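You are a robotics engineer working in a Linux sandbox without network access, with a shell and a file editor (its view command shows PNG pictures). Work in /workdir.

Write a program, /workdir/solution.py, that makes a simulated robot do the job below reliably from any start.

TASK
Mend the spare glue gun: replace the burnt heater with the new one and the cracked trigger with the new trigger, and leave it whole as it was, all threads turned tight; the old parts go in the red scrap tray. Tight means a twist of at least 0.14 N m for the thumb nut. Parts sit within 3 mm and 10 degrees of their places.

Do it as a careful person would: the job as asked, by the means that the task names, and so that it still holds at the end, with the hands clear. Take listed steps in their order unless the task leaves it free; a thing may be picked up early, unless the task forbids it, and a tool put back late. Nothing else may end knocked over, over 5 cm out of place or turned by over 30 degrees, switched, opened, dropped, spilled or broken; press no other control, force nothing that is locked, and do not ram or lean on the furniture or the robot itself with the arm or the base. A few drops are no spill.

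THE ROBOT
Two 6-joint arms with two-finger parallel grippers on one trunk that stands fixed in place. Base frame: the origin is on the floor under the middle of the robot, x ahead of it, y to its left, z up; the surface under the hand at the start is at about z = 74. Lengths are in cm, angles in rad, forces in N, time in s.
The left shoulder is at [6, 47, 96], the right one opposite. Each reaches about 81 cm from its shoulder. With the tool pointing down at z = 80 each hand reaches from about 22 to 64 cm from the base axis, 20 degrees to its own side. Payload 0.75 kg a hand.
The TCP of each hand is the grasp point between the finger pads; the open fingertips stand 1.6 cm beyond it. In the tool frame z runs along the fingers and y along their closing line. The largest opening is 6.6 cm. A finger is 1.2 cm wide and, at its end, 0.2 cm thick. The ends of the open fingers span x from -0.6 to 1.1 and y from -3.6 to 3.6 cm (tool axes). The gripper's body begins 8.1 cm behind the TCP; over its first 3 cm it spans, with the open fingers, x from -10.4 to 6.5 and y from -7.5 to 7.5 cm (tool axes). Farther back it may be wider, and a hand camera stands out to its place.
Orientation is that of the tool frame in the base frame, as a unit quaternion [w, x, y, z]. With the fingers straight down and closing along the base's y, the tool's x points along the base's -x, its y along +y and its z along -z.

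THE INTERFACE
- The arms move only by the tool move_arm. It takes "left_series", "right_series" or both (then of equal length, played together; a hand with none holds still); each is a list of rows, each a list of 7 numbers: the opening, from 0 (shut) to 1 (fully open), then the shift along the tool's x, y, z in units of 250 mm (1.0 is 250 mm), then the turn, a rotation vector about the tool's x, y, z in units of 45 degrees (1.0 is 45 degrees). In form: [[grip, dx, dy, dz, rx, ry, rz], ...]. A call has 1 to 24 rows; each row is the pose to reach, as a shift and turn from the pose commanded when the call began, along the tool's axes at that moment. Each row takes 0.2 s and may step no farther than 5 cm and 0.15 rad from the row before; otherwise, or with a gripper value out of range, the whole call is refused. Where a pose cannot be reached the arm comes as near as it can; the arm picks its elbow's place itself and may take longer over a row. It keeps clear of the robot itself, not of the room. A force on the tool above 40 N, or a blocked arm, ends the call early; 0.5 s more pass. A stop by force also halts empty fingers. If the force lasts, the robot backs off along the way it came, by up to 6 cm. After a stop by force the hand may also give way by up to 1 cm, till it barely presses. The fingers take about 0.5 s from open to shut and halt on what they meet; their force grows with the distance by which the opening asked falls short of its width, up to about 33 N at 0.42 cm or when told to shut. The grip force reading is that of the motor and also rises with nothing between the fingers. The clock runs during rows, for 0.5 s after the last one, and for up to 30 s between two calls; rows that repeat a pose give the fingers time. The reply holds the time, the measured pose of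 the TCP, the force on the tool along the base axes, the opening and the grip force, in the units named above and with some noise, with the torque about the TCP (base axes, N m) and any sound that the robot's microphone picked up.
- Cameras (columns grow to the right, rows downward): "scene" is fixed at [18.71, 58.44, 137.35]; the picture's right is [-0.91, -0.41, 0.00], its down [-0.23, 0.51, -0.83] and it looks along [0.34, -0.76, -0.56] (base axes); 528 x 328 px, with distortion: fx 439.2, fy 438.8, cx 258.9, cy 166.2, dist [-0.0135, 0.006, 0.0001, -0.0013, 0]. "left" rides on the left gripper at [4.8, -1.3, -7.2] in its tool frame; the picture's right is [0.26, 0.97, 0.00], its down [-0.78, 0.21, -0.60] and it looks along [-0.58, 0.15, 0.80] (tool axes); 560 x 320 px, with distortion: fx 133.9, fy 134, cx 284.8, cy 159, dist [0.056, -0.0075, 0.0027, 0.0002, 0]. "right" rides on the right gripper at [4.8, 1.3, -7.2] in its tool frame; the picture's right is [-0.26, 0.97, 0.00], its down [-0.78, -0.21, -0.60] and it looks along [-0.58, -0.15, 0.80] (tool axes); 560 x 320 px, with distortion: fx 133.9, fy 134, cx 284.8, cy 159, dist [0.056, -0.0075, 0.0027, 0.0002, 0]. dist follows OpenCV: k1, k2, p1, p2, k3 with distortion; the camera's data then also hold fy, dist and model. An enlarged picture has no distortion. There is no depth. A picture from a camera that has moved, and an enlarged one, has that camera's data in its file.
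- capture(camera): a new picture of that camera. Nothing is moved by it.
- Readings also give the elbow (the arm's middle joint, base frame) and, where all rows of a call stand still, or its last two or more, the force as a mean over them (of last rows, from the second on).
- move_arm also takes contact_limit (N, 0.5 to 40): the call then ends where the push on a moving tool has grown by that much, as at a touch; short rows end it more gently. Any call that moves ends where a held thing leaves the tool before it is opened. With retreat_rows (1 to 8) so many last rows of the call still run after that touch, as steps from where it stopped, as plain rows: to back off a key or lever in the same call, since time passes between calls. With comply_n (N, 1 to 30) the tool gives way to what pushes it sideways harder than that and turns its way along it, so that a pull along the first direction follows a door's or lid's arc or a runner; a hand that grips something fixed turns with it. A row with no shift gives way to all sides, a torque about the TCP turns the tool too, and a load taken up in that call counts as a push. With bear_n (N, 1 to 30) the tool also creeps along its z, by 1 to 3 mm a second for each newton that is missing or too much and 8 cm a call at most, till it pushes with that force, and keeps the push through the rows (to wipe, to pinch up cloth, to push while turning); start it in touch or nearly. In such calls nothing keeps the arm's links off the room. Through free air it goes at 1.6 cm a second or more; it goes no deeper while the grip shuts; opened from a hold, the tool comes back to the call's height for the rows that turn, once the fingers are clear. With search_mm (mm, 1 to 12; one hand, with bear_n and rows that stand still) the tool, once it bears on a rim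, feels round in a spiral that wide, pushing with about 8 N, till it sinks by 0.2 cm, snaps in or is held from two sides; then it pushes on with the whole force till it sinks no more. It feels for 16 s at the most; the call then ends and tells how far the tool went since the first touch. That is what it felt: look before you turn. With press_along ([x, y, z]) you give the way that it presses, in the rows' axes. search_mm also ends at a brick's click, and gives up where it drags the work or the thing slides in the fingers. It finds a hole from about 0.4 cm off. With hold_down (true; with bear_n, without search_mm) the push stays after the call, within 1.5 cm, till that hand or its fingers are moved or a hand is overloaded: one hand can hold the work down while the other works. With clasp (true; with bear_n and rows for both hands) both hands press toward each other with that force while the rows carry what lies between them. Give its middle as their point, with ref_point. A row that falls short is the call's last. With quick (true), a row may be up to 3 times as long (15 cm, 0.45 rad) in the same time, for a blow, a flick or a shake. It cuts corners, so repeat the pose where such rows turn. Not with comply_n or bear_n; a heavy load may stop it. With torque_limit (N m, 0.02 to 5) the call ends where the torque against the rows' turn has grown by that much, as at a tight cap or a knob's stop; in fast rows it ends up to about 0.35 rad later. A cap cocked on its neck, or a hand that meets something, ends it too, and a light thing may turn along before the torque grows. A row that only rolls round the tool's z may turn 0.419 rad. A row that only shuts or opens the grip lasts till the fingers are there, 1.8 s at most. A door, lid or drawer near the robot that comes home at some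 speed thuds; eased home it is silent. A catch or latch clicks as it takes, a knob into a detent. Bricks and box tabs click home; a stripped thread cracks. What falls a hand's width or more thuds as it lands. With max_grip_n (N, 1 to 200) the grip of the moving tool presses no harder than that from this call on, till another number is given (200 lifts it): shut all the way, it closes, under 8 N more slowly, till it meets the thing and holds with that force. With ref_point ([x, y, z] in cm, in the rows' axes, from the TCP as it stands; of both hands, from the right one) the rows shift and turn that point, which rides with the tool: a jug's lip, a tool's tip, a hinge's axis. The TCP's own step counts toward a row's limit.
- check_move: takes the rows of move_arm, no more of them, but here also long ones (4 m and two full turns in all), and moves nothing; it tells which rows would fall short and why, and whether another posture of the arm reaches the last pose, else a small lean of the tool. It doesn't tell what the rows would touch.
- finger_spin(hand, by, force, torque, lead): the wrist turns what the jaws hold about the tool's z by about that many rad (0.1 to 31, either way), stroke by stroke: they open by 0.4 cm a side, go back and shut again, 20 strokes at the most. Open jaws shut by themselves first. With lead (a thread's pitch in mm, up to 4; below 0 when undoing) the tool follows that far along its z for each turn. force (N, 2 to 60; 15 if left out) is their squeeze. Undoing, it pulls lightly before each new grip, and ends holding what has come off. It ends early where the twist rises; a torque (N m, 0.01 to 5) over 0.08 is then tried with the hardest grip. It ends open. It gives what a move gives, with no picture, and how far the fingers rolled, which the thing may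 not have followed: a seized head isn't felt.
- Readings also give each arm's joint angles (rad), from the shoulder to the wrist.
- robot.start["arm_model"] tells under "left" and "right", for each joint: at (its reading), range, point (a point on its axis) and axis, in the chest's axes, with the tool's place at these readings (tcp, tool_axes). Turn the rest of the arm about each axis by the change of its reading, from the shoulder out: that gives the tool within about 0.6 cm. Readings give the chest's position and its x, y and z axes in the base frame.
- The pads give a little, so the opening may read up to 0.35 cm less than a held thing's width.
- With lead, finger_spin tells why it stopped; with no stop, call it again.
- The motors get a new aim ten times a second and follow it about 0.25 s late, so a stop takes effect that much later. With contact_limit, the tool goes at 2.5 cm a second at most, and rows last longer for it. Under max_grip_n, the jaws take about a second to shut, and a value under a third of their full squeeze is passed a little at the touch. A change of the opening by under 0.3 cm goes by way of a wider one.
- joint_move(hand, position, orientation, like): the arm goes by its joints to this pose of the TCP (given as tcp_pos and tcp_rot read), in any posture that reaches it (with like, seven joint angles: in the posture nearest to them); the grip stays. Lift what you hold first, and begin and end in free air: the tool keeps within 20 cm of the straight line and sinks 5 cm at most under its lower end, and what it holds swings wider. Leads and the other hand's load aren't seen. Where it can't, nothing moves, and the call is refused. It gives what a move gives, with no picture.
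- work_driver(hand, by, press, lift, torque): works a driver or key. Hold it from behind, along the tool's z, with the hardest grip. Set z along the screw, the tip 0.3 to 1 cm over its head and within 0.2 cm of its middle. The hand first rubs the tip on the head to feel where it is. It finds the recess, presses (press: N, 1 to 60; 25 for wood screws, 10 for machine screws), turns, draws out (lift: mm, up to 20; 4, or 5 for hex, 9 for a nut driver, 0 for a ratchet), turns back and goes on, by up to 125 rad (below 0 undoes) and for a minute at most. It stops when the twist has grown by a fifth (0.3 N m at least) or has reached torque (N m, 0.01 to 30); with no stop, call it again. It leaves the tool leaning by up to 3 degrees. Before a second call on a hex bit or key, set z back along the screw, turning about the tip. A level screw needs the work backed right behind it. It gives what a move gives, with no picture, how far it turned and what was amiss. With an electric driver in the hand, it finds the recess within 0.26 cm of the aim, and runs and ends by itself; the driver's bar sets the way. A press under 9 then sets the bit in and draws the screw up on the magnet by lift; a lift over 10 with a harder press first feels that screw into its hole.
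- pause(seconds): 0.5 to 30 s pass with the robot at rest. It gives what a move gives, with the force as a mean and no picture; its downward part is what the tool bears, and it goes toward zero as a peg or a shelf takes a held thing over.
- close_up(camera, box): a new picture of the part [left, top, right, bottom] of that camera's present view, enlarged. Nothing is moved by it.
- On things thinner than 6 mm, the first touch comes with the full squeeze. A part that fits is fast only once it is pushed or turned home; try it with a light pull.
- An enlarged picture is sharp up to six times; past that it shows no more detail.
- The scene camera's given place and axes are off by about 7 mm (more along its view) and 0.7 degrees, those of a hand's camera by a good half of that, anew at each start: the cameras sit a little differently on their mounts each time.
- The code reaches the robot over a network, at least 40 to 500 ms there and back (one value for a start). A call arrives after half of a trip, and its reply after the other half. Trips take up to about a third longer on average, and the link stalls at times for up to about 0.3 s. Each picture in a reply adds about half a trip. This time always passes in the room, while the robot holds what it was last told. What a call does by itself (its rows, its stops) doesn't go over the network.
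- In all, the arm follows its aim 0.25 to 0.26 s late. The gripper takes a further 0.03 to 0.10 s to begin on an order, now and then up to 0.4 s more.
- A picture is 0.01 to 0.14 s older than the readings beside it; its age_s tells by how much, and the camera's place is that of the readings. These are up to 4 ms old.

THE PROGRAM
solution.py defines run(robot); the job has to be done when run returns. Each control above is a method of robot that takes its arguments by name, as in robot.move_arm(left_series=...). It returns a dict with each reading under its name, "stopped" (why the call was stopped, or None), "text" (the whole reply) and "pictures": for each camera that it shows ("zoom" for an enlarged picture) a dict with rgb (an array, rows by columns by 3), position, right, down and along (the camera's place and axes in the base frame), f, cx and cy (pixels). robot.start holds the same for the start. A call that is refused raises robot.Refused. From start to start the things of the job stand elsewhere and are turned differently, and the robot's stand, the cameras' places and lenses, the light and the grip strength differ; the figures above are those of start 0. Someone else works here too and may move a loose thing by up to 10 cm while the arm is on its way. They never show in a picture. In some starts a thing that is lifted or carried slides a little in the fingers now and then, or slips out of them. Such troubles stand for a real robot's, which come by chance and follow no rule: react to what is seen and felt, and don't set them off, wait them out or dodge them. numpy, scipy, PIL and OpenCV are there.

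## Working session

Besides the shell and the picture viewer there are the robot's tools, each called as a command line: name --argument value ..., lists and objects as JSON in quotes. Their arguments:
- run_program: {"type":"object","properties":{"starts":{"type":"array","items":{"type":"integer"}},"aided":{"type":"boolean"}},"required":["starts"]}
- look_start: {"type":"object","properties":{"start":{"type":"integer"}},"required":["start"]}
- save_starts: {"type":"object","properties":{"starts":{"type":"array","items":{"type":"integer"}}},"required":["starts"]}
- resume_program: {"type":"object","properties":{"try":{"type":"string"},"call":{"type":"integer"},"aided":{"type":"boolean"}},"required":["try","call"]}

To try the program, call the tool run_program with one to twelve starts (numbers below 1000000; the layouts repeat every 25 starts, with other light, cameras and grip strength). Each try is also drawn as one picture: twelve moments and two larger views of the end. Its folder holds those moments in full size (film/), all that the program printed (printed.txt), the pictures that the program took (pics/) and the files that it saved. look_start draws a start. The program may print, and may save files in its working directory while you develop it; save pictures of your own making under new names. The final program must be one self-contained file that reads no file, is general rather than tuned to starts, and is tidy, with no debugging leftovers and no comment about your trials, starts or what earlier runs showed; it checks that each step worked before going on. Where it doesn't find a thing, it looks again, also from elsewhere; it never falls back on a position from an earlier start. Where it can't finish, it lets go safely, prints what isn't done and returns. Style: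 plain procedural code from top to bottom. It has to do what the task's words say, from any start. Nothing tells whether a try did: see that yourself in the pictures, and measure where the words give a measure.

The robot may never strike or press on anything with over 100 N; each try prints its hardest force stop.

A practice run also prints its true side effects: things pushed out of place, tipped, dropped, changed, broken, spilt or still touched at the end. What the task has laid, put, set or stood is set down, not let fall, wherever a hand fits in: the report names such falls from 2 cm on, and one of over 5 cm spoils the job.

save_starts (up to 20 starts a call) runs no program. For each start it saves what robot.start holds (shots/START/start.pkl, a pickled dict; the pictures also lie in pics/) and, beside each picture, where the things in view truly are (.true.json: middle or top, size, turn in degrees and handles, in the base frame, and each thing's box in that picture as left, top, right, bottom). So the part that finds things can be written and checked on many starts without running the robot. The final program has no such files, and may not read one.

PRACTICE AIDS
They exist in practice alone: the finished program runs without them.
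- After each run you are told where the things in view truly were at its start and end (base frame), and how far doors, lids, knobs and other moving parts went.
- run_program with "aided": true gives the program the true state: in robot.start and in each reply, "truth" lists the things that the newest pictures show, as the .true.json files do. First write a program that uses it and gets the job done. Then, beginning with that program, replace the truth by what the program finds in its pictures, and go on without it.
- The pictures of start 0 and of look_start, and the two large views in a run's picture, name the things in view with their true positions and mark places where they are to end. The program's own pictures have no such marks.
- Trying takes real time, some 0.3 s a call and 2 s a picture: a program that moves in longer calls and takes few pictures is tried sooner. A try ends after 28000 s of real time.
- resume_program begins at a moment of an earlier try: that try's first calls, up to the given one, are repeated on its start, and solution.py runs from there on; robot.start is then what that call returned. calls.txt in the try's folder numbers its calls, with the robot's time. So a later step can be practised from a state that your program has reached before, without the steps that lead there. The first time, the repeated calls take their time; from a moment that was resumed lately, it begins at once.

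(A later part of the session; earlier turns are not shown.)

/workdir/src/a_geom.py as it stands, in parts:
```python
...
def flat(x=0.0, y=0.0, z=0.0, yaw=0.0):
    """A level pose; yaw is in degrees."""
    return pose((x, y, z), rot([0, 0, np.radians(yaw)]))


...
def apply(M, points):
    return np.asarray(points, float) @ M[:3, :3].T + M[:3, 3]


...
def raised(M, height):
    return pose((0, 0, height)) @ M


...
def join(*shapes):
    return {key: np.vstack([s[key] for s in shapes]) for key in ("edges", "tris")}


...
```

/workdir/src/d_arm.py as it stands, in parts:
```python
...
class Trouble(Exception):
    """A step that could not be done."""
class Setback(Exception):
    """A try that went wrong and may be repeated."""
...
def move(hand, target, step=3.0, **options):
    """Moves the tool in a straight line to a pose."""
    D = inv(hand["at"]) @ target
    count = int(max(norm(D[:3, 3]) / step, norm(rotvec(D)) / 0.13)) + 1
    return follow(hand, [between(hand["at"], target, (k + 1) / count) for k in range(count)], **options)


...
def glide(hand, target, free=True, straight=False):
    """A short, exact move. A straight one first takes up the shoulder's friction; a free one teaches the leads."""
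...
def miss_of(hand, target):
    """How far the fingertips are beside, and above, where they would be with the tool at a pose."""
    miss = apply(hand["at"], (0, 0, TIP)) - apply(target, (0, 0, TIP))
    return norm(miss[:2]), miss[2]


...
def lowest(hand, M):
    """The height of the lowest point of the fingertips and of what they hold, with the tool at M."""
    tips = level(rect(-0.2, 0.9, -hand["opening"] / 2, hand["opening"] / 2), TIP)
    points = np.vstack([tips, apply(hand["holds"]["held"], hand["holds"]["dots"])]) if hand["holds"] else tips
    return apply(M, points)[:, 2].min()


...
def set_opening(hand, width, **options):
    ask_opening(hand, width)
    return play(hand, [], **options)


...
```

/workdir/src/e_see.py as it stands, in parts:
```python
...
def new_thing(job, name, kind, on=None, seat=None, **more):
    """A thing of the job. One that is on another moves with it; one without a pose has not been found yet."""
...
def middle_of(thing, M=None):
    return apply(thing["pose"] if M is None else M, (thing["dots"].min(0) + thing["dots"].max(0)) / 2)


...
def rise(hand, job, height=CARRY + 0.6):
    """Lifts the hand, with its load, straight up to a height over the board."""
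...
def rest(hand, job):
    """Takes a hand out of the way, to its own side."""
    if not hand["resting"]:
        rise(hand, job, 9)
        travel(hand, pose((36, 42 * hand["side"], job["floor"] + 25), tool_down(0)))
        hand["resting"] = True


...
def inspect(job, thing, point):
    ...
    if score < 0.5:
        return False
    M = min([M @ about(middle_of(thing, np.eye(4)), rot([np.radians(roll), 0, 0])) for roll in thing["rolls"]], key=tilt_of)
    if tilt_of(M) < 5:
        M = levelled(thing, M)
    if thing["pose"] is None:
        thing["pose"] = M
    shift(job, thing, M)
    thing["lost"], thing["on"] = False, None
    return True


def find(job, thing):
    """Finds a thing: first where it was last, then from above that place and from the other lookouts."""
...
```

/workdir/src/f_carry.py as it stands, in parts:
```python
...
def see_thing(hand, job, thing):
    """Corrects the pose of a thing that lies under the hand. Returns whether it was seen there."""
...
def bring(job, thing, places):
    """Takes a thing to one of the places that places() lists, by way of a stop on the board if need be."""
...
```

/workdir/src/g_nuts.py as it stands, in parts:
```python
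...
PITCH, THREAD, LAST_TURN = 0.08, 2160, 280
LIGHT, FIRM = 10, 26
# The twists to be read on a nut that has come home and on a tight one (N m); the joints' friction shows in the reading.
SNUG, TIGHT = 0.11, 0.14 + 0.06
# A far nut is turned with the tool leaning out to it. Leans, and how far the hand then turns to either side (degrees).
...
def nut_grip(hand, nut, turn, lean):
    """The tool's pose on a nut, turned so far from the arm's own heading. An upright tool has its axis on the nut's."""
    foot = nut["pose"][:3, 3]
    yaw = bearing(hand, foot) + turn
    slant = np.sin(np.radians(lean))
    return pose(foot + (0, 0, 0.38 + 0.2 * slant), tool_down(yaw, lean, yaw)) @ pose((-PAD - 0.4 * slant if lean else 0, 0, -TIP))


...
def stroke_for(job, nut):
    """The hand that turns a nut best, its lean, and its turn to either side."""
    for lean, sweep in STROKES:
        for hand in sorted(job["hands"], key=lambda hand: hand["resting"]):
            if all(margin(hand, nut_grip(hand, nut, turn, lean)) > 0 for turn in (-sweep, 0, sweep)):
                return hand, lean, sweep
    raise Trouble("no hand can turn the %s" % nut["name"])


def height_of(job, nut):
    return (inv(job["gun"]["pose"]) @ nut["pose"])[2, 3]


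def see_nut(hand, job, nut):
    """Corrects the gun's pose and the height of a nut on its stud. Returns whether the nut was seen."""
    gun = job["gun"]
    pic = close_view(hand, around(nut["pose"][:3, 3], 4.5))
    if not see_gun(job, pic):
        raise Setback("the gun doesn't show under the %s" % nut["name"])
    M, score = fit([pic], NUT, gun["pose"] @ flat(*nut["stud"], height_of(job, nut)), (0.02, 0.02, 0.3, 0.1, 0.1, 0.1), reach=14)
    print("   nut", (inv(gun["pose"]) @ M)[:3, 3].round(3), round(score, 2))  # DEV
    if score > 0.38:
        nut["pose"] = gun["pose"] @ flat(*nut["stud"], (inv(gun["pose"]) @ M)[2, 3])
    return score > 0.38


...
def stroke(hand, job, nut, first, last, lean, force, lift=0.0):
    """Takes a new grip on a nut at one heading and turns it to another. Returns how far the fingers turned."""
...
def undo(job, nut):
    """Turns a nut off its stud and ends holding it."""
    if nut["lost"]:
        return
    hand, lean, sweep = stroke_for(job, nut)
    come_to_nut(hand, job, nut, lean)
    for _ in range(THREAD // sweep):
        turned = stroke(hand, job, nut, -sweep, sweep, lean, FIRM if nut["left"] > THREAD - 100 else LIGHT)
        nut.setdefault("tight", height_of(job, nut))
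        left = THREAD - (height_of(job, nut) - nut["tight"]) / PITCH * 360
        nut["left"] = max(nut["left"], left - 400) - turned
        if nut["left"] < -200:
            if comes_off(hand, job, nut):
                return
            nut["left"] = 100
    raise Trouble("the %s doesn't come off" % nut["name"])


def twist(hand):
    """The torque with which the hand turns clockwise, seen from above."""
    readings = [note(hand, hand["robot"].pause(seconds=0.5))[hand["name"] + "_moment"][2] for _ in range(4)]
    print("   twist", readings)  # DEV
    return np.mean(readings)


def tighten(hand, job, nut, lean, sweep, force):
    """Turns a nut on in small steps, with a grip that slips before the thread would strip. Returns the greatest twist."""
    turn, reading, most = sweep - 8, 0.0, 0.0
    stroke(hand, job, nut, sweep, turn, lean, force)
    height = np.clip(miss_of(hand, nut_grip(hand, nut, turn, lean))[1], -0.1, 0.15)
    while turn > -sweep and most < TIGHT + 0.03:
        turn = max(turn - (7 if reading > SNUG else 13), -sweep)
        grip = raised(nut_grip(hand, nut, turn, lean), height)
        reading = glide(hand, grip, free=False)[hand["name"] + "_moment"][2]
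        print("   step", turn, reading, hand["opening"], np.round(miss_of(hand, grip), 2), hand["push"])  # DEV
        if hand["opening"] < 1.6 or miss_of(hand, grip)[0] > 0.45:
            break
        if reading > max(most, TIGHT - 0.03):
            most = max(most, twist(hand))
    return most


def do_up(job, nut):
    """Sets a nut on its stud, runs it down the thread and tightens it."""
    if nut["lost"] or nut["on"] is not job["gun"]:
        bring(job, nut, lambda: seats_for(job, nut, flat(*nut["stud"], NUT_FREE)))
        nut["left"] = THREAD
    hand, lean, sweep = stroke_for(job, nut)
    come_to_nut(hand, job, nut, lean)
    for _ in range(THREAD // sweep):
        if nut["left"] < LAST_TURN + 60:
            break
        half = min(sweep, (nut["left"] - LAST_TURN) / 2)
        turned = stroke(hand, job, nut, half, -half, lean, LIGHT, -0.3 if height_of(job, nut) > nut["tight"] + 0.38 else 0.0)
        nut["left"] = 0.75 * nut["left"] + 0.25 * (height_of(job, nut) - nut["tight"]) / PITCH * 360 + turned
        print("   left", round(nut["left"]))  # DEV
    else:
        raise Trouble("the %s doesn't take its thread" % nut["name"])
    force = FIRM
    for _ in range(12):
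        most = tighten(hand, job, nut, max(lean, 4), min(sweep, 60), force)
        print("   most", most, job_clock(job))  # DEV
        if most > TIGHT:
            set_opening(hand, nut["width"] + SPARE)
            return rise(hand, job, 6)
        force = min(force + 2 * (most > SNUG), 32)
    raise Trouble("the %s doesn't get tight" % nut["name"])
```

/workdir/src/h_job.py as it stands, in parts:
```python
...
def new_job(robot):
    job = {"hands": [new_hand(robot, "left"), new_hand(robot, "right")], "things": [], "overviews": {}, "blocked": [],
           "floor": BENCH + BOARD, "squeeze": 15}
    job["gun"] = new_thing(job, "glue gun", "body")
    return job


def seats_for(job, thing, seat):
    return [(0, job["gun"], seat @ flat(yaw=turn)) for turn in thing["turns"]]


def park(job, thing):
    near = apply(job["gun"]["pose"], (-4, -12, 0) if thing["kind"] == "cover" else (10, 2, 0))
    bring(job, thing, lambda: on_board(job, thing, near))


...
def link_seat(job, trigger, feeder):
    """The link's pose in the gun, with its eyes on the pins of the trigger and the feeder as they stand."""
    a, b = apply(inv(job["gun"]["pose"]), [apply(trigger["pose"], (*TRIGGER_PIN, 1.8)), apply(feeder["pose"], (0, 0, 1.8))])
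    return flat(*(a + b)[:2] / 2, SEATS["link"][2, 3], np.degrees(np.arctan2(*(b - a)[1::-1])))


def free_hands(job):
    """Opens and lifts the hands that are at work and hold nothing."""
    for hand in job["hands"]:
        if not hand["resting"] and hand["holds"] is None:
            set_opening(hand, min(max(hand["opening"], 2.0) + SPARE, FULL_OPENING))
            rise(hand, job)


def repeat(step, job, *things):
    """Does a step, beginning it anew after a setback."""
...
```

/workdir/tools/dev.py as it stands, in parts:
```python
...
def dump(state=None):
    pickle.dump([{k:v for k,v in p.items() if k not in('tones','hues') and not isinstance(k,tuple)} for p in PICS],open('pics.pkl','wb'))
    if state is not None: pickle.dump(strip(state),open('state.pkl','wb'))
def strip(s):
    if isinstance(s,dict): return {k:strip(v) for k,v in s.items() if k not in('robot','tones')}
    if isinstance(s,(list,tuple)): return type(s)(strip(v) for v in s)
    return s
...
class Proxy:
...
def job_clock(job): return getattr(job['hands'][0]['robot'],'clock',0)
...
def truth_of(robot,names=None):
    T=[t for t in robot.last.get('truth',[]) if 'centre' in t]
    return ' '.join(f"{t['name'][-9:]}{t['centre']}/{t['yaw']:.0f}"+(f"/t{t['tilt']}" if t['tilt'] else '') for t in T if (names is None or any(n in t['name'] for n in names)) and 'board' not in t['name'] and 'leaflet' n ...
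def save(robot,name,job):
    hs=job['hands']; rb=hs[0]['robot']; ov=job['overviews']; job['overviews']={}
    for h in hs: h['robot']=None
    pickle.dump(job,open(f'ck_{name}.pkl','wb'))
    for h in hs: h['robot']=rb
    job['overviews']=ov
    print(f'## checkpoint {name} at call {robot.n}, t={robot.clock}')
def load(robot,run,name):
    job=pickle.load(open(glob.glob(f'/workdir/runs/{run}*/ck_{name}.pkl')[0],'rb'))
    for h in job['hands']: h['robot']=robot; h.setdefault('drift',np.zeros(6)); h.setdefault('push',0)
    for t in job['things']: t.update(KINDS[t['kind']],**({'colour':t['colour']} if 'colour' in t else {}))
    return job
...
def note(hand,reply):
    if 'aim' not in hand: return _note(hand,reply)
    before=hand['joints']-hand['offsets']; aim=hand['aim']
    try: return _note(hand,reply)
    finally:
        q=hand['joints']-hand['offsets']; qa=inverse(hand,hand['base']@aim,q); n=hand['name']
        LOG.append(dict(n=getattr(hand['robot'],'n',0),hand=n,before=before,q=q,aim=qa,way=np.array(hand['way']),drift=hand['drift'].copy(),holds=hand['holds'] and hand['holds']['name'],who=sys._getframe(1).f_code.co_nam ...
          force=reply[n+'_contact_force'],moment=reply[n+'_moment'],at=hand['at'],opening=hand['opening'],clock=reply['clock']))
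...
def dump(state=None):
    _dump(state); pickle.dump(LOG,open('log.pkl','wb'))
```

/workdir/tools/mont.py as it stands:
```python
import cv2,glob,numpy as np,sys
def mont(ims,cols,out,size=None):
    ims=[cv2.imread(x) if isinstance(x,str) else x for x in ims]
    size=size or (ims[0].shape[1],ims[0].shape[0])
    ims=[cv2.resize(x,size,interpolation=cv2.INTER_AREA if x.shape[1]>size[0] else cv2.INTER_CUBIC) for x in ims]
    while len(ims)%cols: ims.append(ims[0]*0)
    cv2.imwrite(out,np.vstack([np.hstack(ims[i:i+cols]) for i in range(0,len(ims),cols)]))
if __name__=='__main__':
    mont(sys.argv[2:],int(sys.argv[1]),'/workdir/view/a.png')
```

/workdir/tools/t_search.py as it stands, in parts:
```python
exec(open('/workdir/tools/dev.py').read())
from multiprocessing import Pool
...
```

resume_program --try "026_start0" --call 344 --aided true

```text
start 0: the program ran to its end; ended at 1017 s after 298 calls; force stops 0; side effects: none; picture: runs/027_start0/film.png
truly, at the start (base frame, cm): new heater middle [50.4, -33.0, 76.2], turned -21.0 degrees; new trigger middle [32.3, -2.1, 76.2], turned 169.0 degrees; glue gun cover middle [43.2, -0.7, 77.3], turned -90.0 degrees; thumb nut middle [49.4, -1.5, 78.7], turned -90.0 degrees; thumb nut middle [38.8, -6.2, 78.7], turned -90.0 degrees; burnt heater middle [48.2, 4.4, 76.5], turned -90.0 degrees; cracked trigger middle [43.2, -1.6, 76.4], turned -90.0 degrees; red scrap tray top [43.3, -18.9, 75.6], turned 75.0 degrees; beige project board middle [40.5, 0.0, 75.0], turned -90.0 degrees; glue gun body middle [43.2, -0.8, 77.1], turned -90.0 degrees; red scrap tray middle [43.3, -18.9, 76.4], turned -105.0 degrees; glue gun leaflet middle [70.0, 6.9, 87.3], turned -85.0 degrees
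truly, at the end (base frame, cm): new heater middle [50.3, -33.0, 76.2], turned -21.0 degrees; new trigger middle [32.3, -2.1, 76.2], turned 169.0 degrees; glue gun cover middle [43.2, -0.7, 77.3], turned -91.0 degrees; thumb nut middle [38.7, -6.1, 78.7], turned 176.0 degrees; thumb nut middle [49.4, -1.6, 78.7], turned -173.0 degrees; burnt heater middle [48.3, 4.3, 76.5], turned -91.0 degrees; cracked trigger middle [43.2, -1.6, 76.4], turned -91.0 degrees; red scrap tray top [43.3, -18.9, 75.6], turned 75.0 degrees; glue gun body middle [43.2, -0.7, 77.1], turned -91.0 degrees; beige project board middle [40.5, 0.0, 75.0], turned -90.0 degrees; red scrap tray middle [43.3, -18.9, 76.4], turned -105.0 degrees; glue gun leaflet middle [70.0, 6.9, 87.3], turned -85.0 degrees
6]
   step -47 0.36 1.79 [ 0.15 -0.14] 0.3
   twist [0.21, 0.17, 0.18, 0.22]
   step -54 0.27 1.85 [ 0.16 -0.15] 0.6
   twist [0.22, 0.14, 0.19, 0.17]
   step -60 0.23 1.87 [ 0.21 -0.16] -0.2
   twist [0.16, 0.15, 0.15, 0.14]
   most 0.195 894.1
   gun [43.68 -1.05 75.13] rv[ -0.1   0.  -91.2] 0.82
   nut [0.745 6.118 2.841] 0.6
   stroke [ 0.19 -0.1 ] [ 0.3 -0.2] 1.84 5.1 901.0
   step 39 0.34 1.84 [ 0.05 -0.11] -3.0
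   twist [0.19, 0.16, 0.12, 0.15]
   step 32 0.3 1.85 [ 0.05 -0.07] -3.1
   twist [0.14, 0.15, 0.12, 0.11]
   step 25 0.21 1.88 [ 0.03 -0.04] -2.7
   twist [0.15, 0.09, 0.12, 0.12]
   step 18 0.16 1.88 [ 0.07 -0.02] -3.6
   step 11 0.11 1.89 [ 0.07 -0.03] -3.2
   step -2 0.19 1.8 [ 0.09 -0.05] -2.9
   twist [0.12, 0.07, 0.06, 0.06]
   step -9 0.31 1.82 [ 0.13 -0.01] 0.0
   twist [0.21, 0.16, 0.14, 0.15]
   step -16 0.25 1.87 [ 0.12 -0.05] -0.1
   twist [0.16, 0.18, 0.11, 0.16]
   step -23 0.18 1.9 [ 0.09 -0.06] 0.3
   twist [0.16, 0.15, 0.11, 0.08]
   step -30 0.18 1.9 [ 0.14 -0.11] -0.1
   twist [0.12, 0.17, 0.14, 0.13]
   step -37 0.13 1.86 [ 0.1  -0.13] 0.3
   step -44 0.03 1.81 [ 0.13 -0.13] 0.2
   step -57 0.3 1.8 [ 0.14 -0.14] 0.6
   twist [0.2, 0.2, 0.17, 0.16]
   step -60 0.32 1.82 [ 0.14 -0.15] 0.1
   twist [0.17, 0.17, 0.19, 0.16]
   most 0.18250000000000002 956.0
   gun [43.64 -1.03 75.1 ] rv[ -0.1  -0.  -91.6] 0.9
   nut [0.741 6.141 2.868] 0.66
   stroke [ 0.07 -0.14] [ 0.14 -0.14] 1.85 4.8 962.4
   step 39 0.23 1.8 [ 0.01 -0.04] -2.3
   twist [0.16, 0.05, 0.06, 0.08]
   step 32 0.45 1.79 [ 0.04 -0.02] -2.0
   twist [0.24, 0.21, 0.22, 0.13]
   step 25 0.37 1.8 [0.03 0.04] -3.4
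   twist [0.24, 0.2, 0.15, 0.11]
   step 18 0.36 1.88 [0.01 0.03] -2.9
   twist [0.2, 0.19, 0.17, 0.13]
   step 11 0.3 1.89 [0.04 0.04] -2.0
   twist [0.17, 0.13, 0.13, 0.09]
   step 4 0.16 1.89 [ 0.06 -0.06] 2.8
   step -3 0.06 1.86 [ 0.05 -0.09] -1.2
   step -16 0.38 1.79 [ 0.12 -0.04] 0.4
   twist [0.25, 0.25, 0.15, 0.22]
   step -23 0.36 1.82 [ 0.08 -0.06] 0.1
   twist [0.26, 0.24, 0.23, 0.16]
   step -30 0.31 1.84 [ 0.15 -0.06] 0.8
   twist [0.2, 0.23, 0.19, 0.15]
   step -37 0.26 1.87 [ 0.11 -0.1 ] -0.2
   twist [0.19, 0.22, 0.19, 0.18]
   step -44 0.19 1.87 [ 0.12 -0.11] 0.4
   step -51 0.12 1.85 [ 0.1  -0.13] 1.1
   step -58 0.07 1.79 [ 0.08 -0.12] 0.6
   step -60 0.18 1.76 [ 0.1  -0.12] 0.1
   most 0.2225 1014.0
thumb nut[38.7, -6.1, 78.7]/176 thumb nut[49.4, -1.6, 78.7]/-173  gun body[43.2, -0.7, 77.1]/-91
## checkpoint nutA at call 642, t=1016.6
```

```bash
cd /workdir && cat runs/027_start0/printed.txt | cut -c1-120 | grep -v "^   gun" | head -190
```

```text
  plan nutA right [ 33.16 -10.9   76.83] rv[ -83.3 -144.3  -11. ] [49.71 -1.99 78.43] rv[  0.4   0.2 -60.7] True 597.0
   see nutA [  9.28 -10.69  -0.  ] rv[-0.4 -0.2 95.5] 0.62 loose [  9.41 -10.75  -0.06] rv[-7.7 -2.4 95. ] 0.68
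   gripped nutA 1.91 [ 0.    0.05 -0.1 ] [-0.04  0.05 -0.13] [0.81 0.62 1.72 0.38 0.78 1.51]
   load [-0.01 -0.03  0.01] rv[-0.  -0.  -0.1] 0.67 loose [ 0.01 -0.01 -0.09] rv[-0.2 -1.1 -0.5] 0.71
   load [ 0. -0.  0.] rv[-0. -0.  0.] 0.68 loose [ 0.03  0.01 -0.09] rv[-0.1 -1.2 -0.3] 0.71
   lower [0.16 0.04 0.12] ([0.02, 0.12, 0.36], 2.1) ([0.02, 0.1, 0.06], 1.3) ([0.06, 0.11, -0.22], 6.2)
   see nutA [0.81 6.15 3.42] rv[-0.  -0.  30.1] 0.66 loose [0.87 6.13 3.3 ] rv[-1.  -3.  30.1] 0.71
   nut [0.76  6.164 3.393] 0.61
   nut [0.74  6.134 3.35 ] 0.68
   stroke [ 0.19 -0.06] [ 0.03 -0.47] 1.84 4.1 639.4
   left 1972
   nut [0.74  6.132 3.345] 0.68
   stroke [ 0.09 -0.13] [ 0.12 -0.76] 1.81 0.1 651.4
   left 1825
   nut [0.744 6.131 3.291] 0.69
   stroke [ 0.12 -0.01] [ 0.38 -0.42] 1.88 -0.8 662.4
   left 1655
   nut [0.746 6.126 3.227] 0.61
   stroke [0.09 0.11] [0.2  0.17] 1.91 -0.2 673.5
   left 1455
   nut [0.741 6.128 3.244] 0.67
   stroke [ 0.1  -0.05] [ 0.15 -0.25] 1.79 -0.5 684.5
   left 1324
   nut [0.743 6.136 3.21 ] 0.66
   stroke [ 0.06 -0.08] [ 0.17 -0.36] 1.93 -1.2 694.9
   left 1188
   nut [0.747 6.121 3.176] 0.63
   stroke [0.06 0.03] [ 0.15 -0.22] 1.82 1.2 705.8
   left 1047
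   nut [0.741 6.14  3.16 ] 0.67
   stroke [ 0.15 -0.15] [ 0.19 -0.22] 1.95 -1.3 716.0
   left 924
   nut [0.743 6.137 3.14 ] 0.66
   stroke [ 0.06 -0.03] [ 0.1  -0.07] 1.81 -0.5 727.0
   left 809
   nut [0.745 6.123 3.11 ] 0.67
   stroke [0.13 0.14] [0.2  0.15] 1.9 0.1 737.4
   left 689
   nut [0.75  6.124 3.045] 0.53
   stroke [0.04 0.04] [ 0.21 -0.04] 1.85 -0.5 748.5
   left 526
   nut [0.746 6.12  3.052] 0.64
   stroke [0.04 0.07] [ 0.15 -0.08] 1.92 0.2 759.8
   left 412
   nut [0.744 6.136 3.051] 0.7
   stroke [ 0.04 -0.09] [ 0.22 -0.27] 1.8 -1.0 770.5
   left 325
   nut [0.746 6.124 3.034] 0.7
   stroke [0.11 0.11] [0.09 0.11] 1.87 4.5 777.9
   step 39 0.07 1.88 [0.07 0.09] -0.3
   step 26 0.03 1.88 [0.04 0.13] 0.5
   step 13 0.02 1.88 [0.05 0.16] 0.5
   step 0 0.01 1.88 [0.07 0.15] 0.3
   step -13 0.03 1.88 [0.1  0.15] 0.1
   step -26 0.04 1.88 [0.12 0.05] -0.7
   step -39 0.03 1.88 [ 0.16 -0.01] -0.7
   step -52 0.05 1.88 [ 0.2  -0.05] 0.6
   step -60 0.05 1.88 [ 0.2  -0.07] 0.1
   most 0.0 786.6
   nut [0.74  6.142 2.98 ] 0.65
   stroke [0.02 0.01] [0.11 0.01] 1.89 6.3 793.2
   step 39 0.05 1.89 [0.05 0.08] -3.1
   step 26 0.03 1.89 [0.05 0.09] -2.0
   step 13 0.04 1.89 [0.05 0.16] -2.9
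   step 0 0.0 1.89 [0.09 0.18] -2.9
   step -13 0.02 1.88 [0.06 0.1 ] 0.8
   step -26 0.05 1.88 [0.11 0.08] -0.9
   step -39 0.06 1.88 [ 0.11 -0.01] 0.3
   step -52 0.05 1.88 [ 0.15 -0.05] 0.1
   step -60 0.06 1.88 [ 0.17 -0.07] 0.0
   most 0.0 802.1
   nut [0.741 6.126 2.97 ] 0.67
   stroke [ 0.12 -0.06] [ 0.13 -0.14] 1.75 5.5 809.1
   step 39 0.02 1.75 [0.11 0.  ] -2.2
   step 26 0.02 1.75 [0.13 0.01] -2.3
   step 13 0.0 1.75 [0.13 0.01] -3.7
   step 0 0.02 1.75 [0.15 0.01] -2.3
   step -13 0.0 1.78 [0.14 0.03] 0.6
   step -26 0.02 1.8 [ 0.13 -0.09] -0.5
   step -39 0.06 1.8 [ 0.13 -0.1 ] 0.4
   step -52 0.03 1.8 [ 0.13 -0.13] 0.3
   step -60 0.04 1.8 [ 0.1  -0.13] 0.2
   most 0.0 817.9
   nut [0.741 6.14  2.947] 0.67
   stroke [ 0.11 -0.19] [ 0.06 -0.17] 1.86 6.9 825.6
   step 39 0.02 1.86 [ 0.09 -0.07] -3.1
   step 26 0.05 1.86 [ 0.08 -0.05] -2.1
   step 13 0.03 1.85 [ 0.1  -0.06] -3.2
   step 0 0.0 1.85 [ 0.1  -0.08] -3.1
   step -13 0.04 1.85 [ 0.11 -0.02] -0.2
   step -26 0.03 1.85 [ 0.1  -0.12] 0.2
   step -39 0.03 1.85 [ 0.12 -0.13] 0.4
   step -52 0.03 1.85 [ 0.1  -0.14] 1.3
   step -60 0.0 1.85 [ 0.11 -0.15] -0.7
   most 0.0 834.4
   nut [0.739 6.147 2.91 ] 0.65
   stroke [ 0.1  -0.09] [ 0.09 -0.08] 1.88 5.2 842.1
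   step 39 0.01 1.88 [0.08 0.01] -3.6
   step 26 0.05 1.88 [0.1  0.01] -2.5
   step 13 0.01 1.88 [0.12 0.  ] -3.0
   step 0 0.01 1.88 [ 0.12 -0.01] -2.4
   step -13 0.04 1.88 [ 0.13 -0.03] 0.5
   step -26 0.02 1.88 [ 0.14 -0.07] 0.0
   step -39 0.0 1.88 [ 0.12 -0.09] 1.2
   step -52 -0.01 1.88 [ 0.13 -0.07] 0.2
   step -60 0.01 1.88 [ 0.11 -0.08] 0.5
   most 0.0 850.8
   nut [0.745 6.12  2.879] 0.65
   stroke [ 0.13 -0.05] [ 0.07 -0.15] 1.79 4.5 858.5
   step 39 0.08 1.78 [0.01 0.  ] -1.7
   step 26 0.04 1.78 [ 0.03 -0.07] -3.1
   step 13 0.06 1.78 [ 0.02 -0.03] -1.9
   step 0 0.01 1.78 [ 0.05 -0.06] -3.6
   step -13 0.1 1.78 [0.09 0.07] 0.1
   step -26 0.23 1.78 [ 0.08 -0.07] 0.4
   twist [0.13, 0.11, 0.13, 0.08]
   step -33 0.26 1.78 [ 0.09 -0.08] 0.3
   twist [0.17, 0.12, 0.11, 0.11]
   step -40 0.34 1.79 [ 0.12 -0.12] 1.3
   twist [0.19, 0.16, 0.13, 0.16]
   step -47 0.36 1.79 [ 0.15 -0.14] 0.3
   twist [0.21, 0.17, 0.18, 0.22]
   step -54 0.27 1.85 [ 0.16 -0.15] 0.6
   twist [0.22, 0.14, 0.19, 0.17]
   step -60 0.23 1.87 [ 0.21 -0.16] -0.2
   twist [0.16, 0.15, 0.15, 0.14]
   most 0.195 894.1
   nut [0.745 6.118 2.841] 0.6
   stroke [ 0.19 -0.1 ] [ 0.3 -0.2] 1.84 5.1 901.0
   step 39 0.34 1.84 [ 0.05 -0.11] -3.0
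   twist [0.19, 0.16, 0.12, 0.15]
   step 32 0.3 1.85 [ 0.05 -0.07] -3.1
   twist [0.14, 0.15, 0.12, 0.11]
   step 25 0.21 1.88 [ 0.03 -0.04] -2.7
   twist [0.15, 0.09, 0.12, 0.12]
   step 18 0.16 1.88 [ 0.07 -0.02] -3.6
   step 11 0.11 1.89 [ 0.07 -0.03] -3.2
   step -2 0.19 1.8 [ 0.09 -0.05] -2.9
   twist [0.12, 0.07, 0.06, 0.06]
   step -9 0.31 1.82 [ 0.13 -0.01] 0.0
   twist [0.21, 0.16, 0.14, 0.15]
   step -16 0.25 1.87 [ 0.12 -0.05] -0.1
   twist [0.16, 0.18, 0.11, 0.16]
   step -23 0.18 1.9 [ 0.09 -0.06] 0.3
   twist [0.16, 0.15, 0.11, 0.08]
   step -30 0.18 1.9 [ 0.14 -0.11] -0.1
   twist [0.12, 0.17, 0.14, 0.13]
   step -37 0.13 1.86 [ 0.1  -0.13] 0.3
   step -44 0.03 1.81 [ 0.13 -0.13] 0.2
   step -57 0.3 1.8 [ 0.14 -0.14] 0.6
   twist [0.2, 0.2, 0.17, 0.16]
   step -60 0.32 1.82 [ 0.14 -0.15] 0.1
   twist [0.17, 0.17, 0.19, 0.16]
   most 0.18250000000000002 956.0
   nut [0.741 6.141 2.868] 0.66
   stroke [ 0.07 -0.14] [ 0.14 -0.14] 1.85 4.8 962.4
   step 39 0.23 1.8 [ 0.01 -0.04] -2.3
   twist [0.16, 0.05, 0.06, 0.08]
   step 32 0.45 1.79 [ 0.04 -0.02] -2.0
   twist [0.24, 0.21, 0.22, 0.13]
   step 25 0.37 1.8 [0.03 0.04] -3.4
   twist [0.24, 0.2, 0.15, 0.11]
   step 18 0.36 1.88 [0.01 0.03] -2.9
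   twist [0.2, 0.19, 0.17, 0.13]
   step 11 0.3 1.89 [0.04 0.04] -2.0
   twist [0.17, 0.13, 0.13, 0.09]
   step 4 0.16 1.89 [ 0.06 -0.06] 2.8
   step -3 0.06 1.86 [ 0.05 -0.09] -1.2
   step -16 0.38 1.79 [ 0.12 -0.04] 0.4
   twist [0.25, 0.25, 0.15, 0.22]
   step -23 0.36 1.82 [ 0.08 -0.06] 0.1
   twist [0.26, 0.24, 0.23, 0.16]
   step -30 0.31 1.84 [ 0.15 -0.06] 0.8
   twist [0.2, 0.23, 0.19, 0.15]
   step -37 0.26 1.87 [ 0.11 -0.1 ] -0.2
   twist [0.19, 0.22, 0.19, 0.18]
   step -44 0.19 1.87 [ 0.12 -0.11] 0.4
   step -51 0.12 1.85 [ 0.1  -0.13] 1.1
   step -58 0.07 1.79 [ 0.08 -0.12] 0.6
   step -60 0.18 1.76 [ 0.1  -0.12] 0.1
   most 0.2225 1014.0
thumb nut[38.7, -6.1, 78.7]/176 thumb nut[49.4, -1.6, 78.7]/-173  gun body[43.2, -0.7, 77.1]/-91
## checkpoint nutA at call 642, t=1016.6
```

```bash
cd /workdir && python3 - <<'EOF'
s=open('src/g_nuts.py').read()
i=s.index('def twist(hand'); j=s.index('def do_up(')
s=s[:i]+'''def tighten(hand, job, nut, lean, sweep, force):
    """Turns a nut on in small steps, with a grip that slips before the thread would strip. Returns the twists that it read, least first."""
    turn, twists = sweep - 6, [0.0, 0.0]
    stroke(hand, job, nut, sweep, turn, lean, force)
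    height = np.clip(miss_of(hand, nut_grip(hand, nut, turn, lean))[1], -0.1, 0.15)
    while turn > -sweep and sorted(twists)[-2] < TIGHT:
        turn = max(turn - (6 if twists[-1] > SNUG else 13), -sweep)
        grip = raised(nut_grip(hand, nut, turn, lean), height)
        twists.append(glide(hand, grip, free=False)[hand["name"] + "_moment"][2])
        print("   step", turn, twists[-1], hand["opening"], np.round(miss_of(hand, grip), 2), hand["push"])  # DEV
        if hand["opening"] < 1.6 or miss_of(hand, grip)[0] > 0.45:
            return sorted(twists[:-1])
    return sorted(twists)


'''+s[j:]
i=s.index('    force = FIRM\n')
s=s[:i]+'''    force = FIRM
    for _ in range(14):
        twist = tighten(hand, job, nut, max(lean, 4), min(sweep, 60), force)[-2]
        print("   twist", twist, job_clock(job))  # DEV
        if twist >= TIGHT:
            set_opening(hand, nut["width"] + SPARE)
            if see_nut(hand, job, nut) and height_of(job, nut) < nut["tight"] + 0.2:
                return rise(hand, job, 6)
            raise Setback("the %s is tight but not home" % nut["name"])
        force = min(force + 2 * (twist > SNUG), 32)
    raise Trouble("the %s doesn't get tight" % nut["name"])
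'''
s=s.replace("SNUG, TIGHT = 0.11, 0.14 + 0.06","SNUG, TIGHT = 0.11, 0.24")
s=s.replace("# The twists to be read on a nut that has come home and on a tight one (N m); the joints' friction shows in the reading.",
"# The twists to be read on a nut that has come home and on a tight one (N m): well over the 0.14 asked for, as the joints' friction adds to them.")
s=s.replace("-0.3 if height_of","-0.2 if height_of")
open('src/g_nuts.py','w').write(s)

s=open('src/h_job.py').read()
s+='''

def put_in(job, thing):
    bring(job, thing, lambda: seats_for(job, thing, SEATS[thing["kind"]]))


def take_off(job, nut):
    if nut["on"] is job["gun"]:
        undo(job, nut)
    park(job, nut)


def put_link(job, link, trigger, feeder):
    for hand in job["hands"]:
        if not hand["resting"] and hand["holds"] is None:
            see_thing(hand, job, feeder)
    bring(job, link, lambda: seats_for(job, link, link_seat(job, trigger, feeder)))


def stand_back(job):
    """Sets down what a hand still holds and takes both hands out of the way."""
    for hand in job["hands"]:
        if hand["holds"]:
            try:
                park(job, hand["holds"])
            except Trouble:
                if hand["holds"]:
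                    move(hand, raised(hand["at"], job["floor"] - lowest(hand, hand["at"])), contact_limit=6)
                    hand["holds"] = None
    free_hands(job)
    for hand in job["hands"]:
        rest(hand, job)


def steps_for(job):
    """The things of the job, and what is to be done with them once the gun is found."""
    gun = job["gun"]
    cover, link, feeder = [new_thing(job, name, name, gun) for name in ("cover", "link", "feeder")]
    old_heater = new_thing(job, "burnt heater", "heater", gun, colour="dark", spot=(-0.5, 0, 1.6), area=13)
    old_trigger = new_thing(job, "cracked trigger", "trigger", gun, colour=None)
    nuts = [new_thing(job, name, "nut", gun, flat(*stud, NUT_TIGHT), stud=stud, left=THREAD) for name, stud in zip(("upper nut", "lower nut"), STUDS)]
    tray, heater, trigger = new_thing(job, "scrap tray", "tray"), new_thing(job, "new heater", "heater"), new_thing(job, "new trigger", "trigger")
    return [*[("find", find, thing) for thing in (tray, heater, trigger)],
            *[("take off", take_off, nut) for nut in nuts],
            ("take off", park, cover), ("take off", park, link),
            ("scrap", scrap, old_heater, tray), ("scrap", scrap, old_trigger, tray),
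            ("put in", put_in, heater), ("put in", put_in, trigger),
            ("put back", put_link, link, trigger, feeder), ("put back", put_in, cover),
            *[("do up", do_up, nut) for nut in nuts]]


def run(robot):
    job = new_job(robot)
    steps = [("find", find, job["gun"]), ("mend", None, job["gun"])]
    try:
        repeat(find, job, job["gun"])
        steps = steps_for(job)
        while steps:
            repeat(steps[0][1], job, *steps[0][2:])
            steps.pop(0)
            dev_step(job, steps)  # DEV
    except (Trouble, Setback, robot.Refused) as trouble:
        print("Stopped: %s." % trouble)
    try:
        stand_back(job)
    except (Trouble, Setback, robot.Refused) as trouble:
        print("The hands aren't clear: %s." % trouble)
    print("Not done: " + ", ".join("%s the %s" % (verb, thing["name"]) for verb, _, thing, *_ in steps) if steps else "The glue gun is mended.")
'''
open('src/h_job.py','w').write(s)
s=open('tools/dev.py').read()
s+='''
def dev_step(job,steps):
    rb=job['hands'][0]['robot']; k=len(steps)
    job['steps']=[(v,f.__name__,*t) for v,f,*t in steps]
    save(rb,f'{k:02d}',job); del job['steps']
    print('   next:',steps[0][0] if steps else '',steps[0][2]['name'] if steps else '',truth_of(rb))
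    dump()
_run=run
def full(robot):
    robot=Proxy(robot,0)
    try: _run(robot)
    finally: dump()
def resume(robot,run,name,call,count=99):
    robot=Proxy(robot,call); job=load(robot,run,name)
    steps=[(v,globals()[f],*t) for v,f,*t in job.pop('steps')]
    for h in job['hands']:
        note(h,robot.start)
        if not h['resting']: glide(h,raised(h['at'],0.3))
    try:
        while steps and count:
            repeat(steps[0][1],job,*steps[0][2:]); steps.pop(0); dev_step(job,steps); count-=1
    except (Trouble,Setback) as e: print('TROUBLE',e)
    finally: dump()
'''
open('tools/dev.py','w').write(s)
EOF
cat > solution.py <<'EOF'
exec(open('/workdir/tools/dev.py').read())
run=full
EOF
cat tools/ba.py | head -20; python3 -c "
exec(open('/workdir/tools/dev.py').read())
print(run, full)"; du -sh runs/023*/pics.pkl runs/027*/pics.pkl; df -h /workdir | tail -1
```

```text
"""development: bundle adjustment of shape parameters"""
import sys,pickle,glob,json
sys.path.insert(0,'/workdir/tools')
exec(open('/workdir/src/a_geom.py').read()); exec(open('/workdir/src/b_fit.py').read())
from mont import mont
def q2R(q): return Rotation.from_quat([q[1],q[2],q[3],q[0]]).as_matrix()
def camT(p):
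    R=np.array([p['right'],p['down'],p['along']],float).T
    u,_,v=np.linalg.svd(R); return pose(p['position'],u@v)
def toolT(r,h): return pose(r[h+'_tcp_pos'],q2R(r[h+'_tcp_rot']))
def dT(x): return pose(x[:3],rot(x[3:6]))
def draw(pic,items,scale=2,blockers=(),gamma=.7,crop=None,spacing=4):
    im=(255*(pic['rgb'][:,:,::-1]/255.)**gamma).astype('u1')
    im=cv2.resize(im,None,fx=scale,fy=scale,interpolation=cv2.INTER_CUBIC)
    cols=[(255,0,255),(255,255,0),(0,255,255),(0,0,255),(255,128,0),(255,255,255)]
    for k,(sh,M) in enumerate(items):
        bl=list(blockers)+[apply(m,s['tris']) for j,(s,m) in enumerate(items) if j!=k]
        if not len(sh['edges']): continue
        i,s=edge_samples(pic,sh,M,bl,spacing)
        uv=pixels(pic,apply(M,edge_points(sh,i,s)[0]))
<function run at 0x7fae44a0af20> <function full at 0x7fae44a0bba0>
23M	runs/023_start0/pics.pkl
14M	runs/027_start0/pics.pkl
/dev/vda        252G  2.3G   79G   3% /
```

```bash
cd /workdir && python3 - <<'EOF'
s=open('src/e_see.py').read()
s=s.replace('''    thing["lost"], thing["on"] = False, None
    return True
''','''    gun = job["gun"]
    in_gun = thing is not gun and cv2.pointPolygonTest(OUTLINE.astype(np.float32), apply(inv(gun["pose"]), middle_of(thing))[:2].tolist(), False) > 0
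    thing["lost"], thing["on"] = False, gun if in_gun else None
    return True
''')
open('src/e_see.py','w').write(s)
s=open('src/g_nuts.py').read()
s=s.replace('''def see_nut(hand''','''def on_stud(job, nut):
    if nut["lost"]:
        find(job, nut)
    return nut["on"] is job["gun"] and norm(apply(inv(job["gun"]["pose"]), middle_of(nut))[:2] - nut["stud"]) < 0.4


def see_nut(hand''')
s=s.replace('''    if nut["lost"]:
        return
    hand, lean, sweep''','''    hand, lean, sweep''')
s=s.replace('''    if nut["lost"] or nut["on"] is not job["gun"]:
''','''    if not on_stud(job, nut):
''')
open('src/g_nuts.py','w').write(s)
s=open('src/h_job.py').read()
s=s.replace('''    if nut["on"] is job["gun"]:
        undo(job, nut)
''','''    if on_stud(job, nut):
        undo(job, nut)
''')
open('src/h_job.py','w').write(s)
s=open('tools/dev.py').read()
s=s.replace('''truth_of(rb))
    dump()
''','''truth_of(rb))
''')
open('tools/dev.py','w').write(s)
s=open('src/g_nuts.py').read()
s=s.replace('''        nut["left"] = max(nut["left"], left - 400) - turned
''','''        nut["left"] = max(nut["left"], left - 400) - turned
        print("   left", round(nut["left"]), round(left))  # DEV
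''')
open('src/g_nuts.py','w').write(s)
EOF
python3 -c "
exec(open('/workdir/tools/dev.py').read())
print(cv2.pointPolygonTest(OUTLINE.astype(np.float32), np.array([1.,5,2])[:2].tolist(), False))"; python3 -m pyflakes --version; cat src/*.py > /tmp/all.py; python3 -m pyflakes /tmp/all.py
```

```text
1.0
python3.13: No module named pyflakes
python3.13: No module named pyflakes
```

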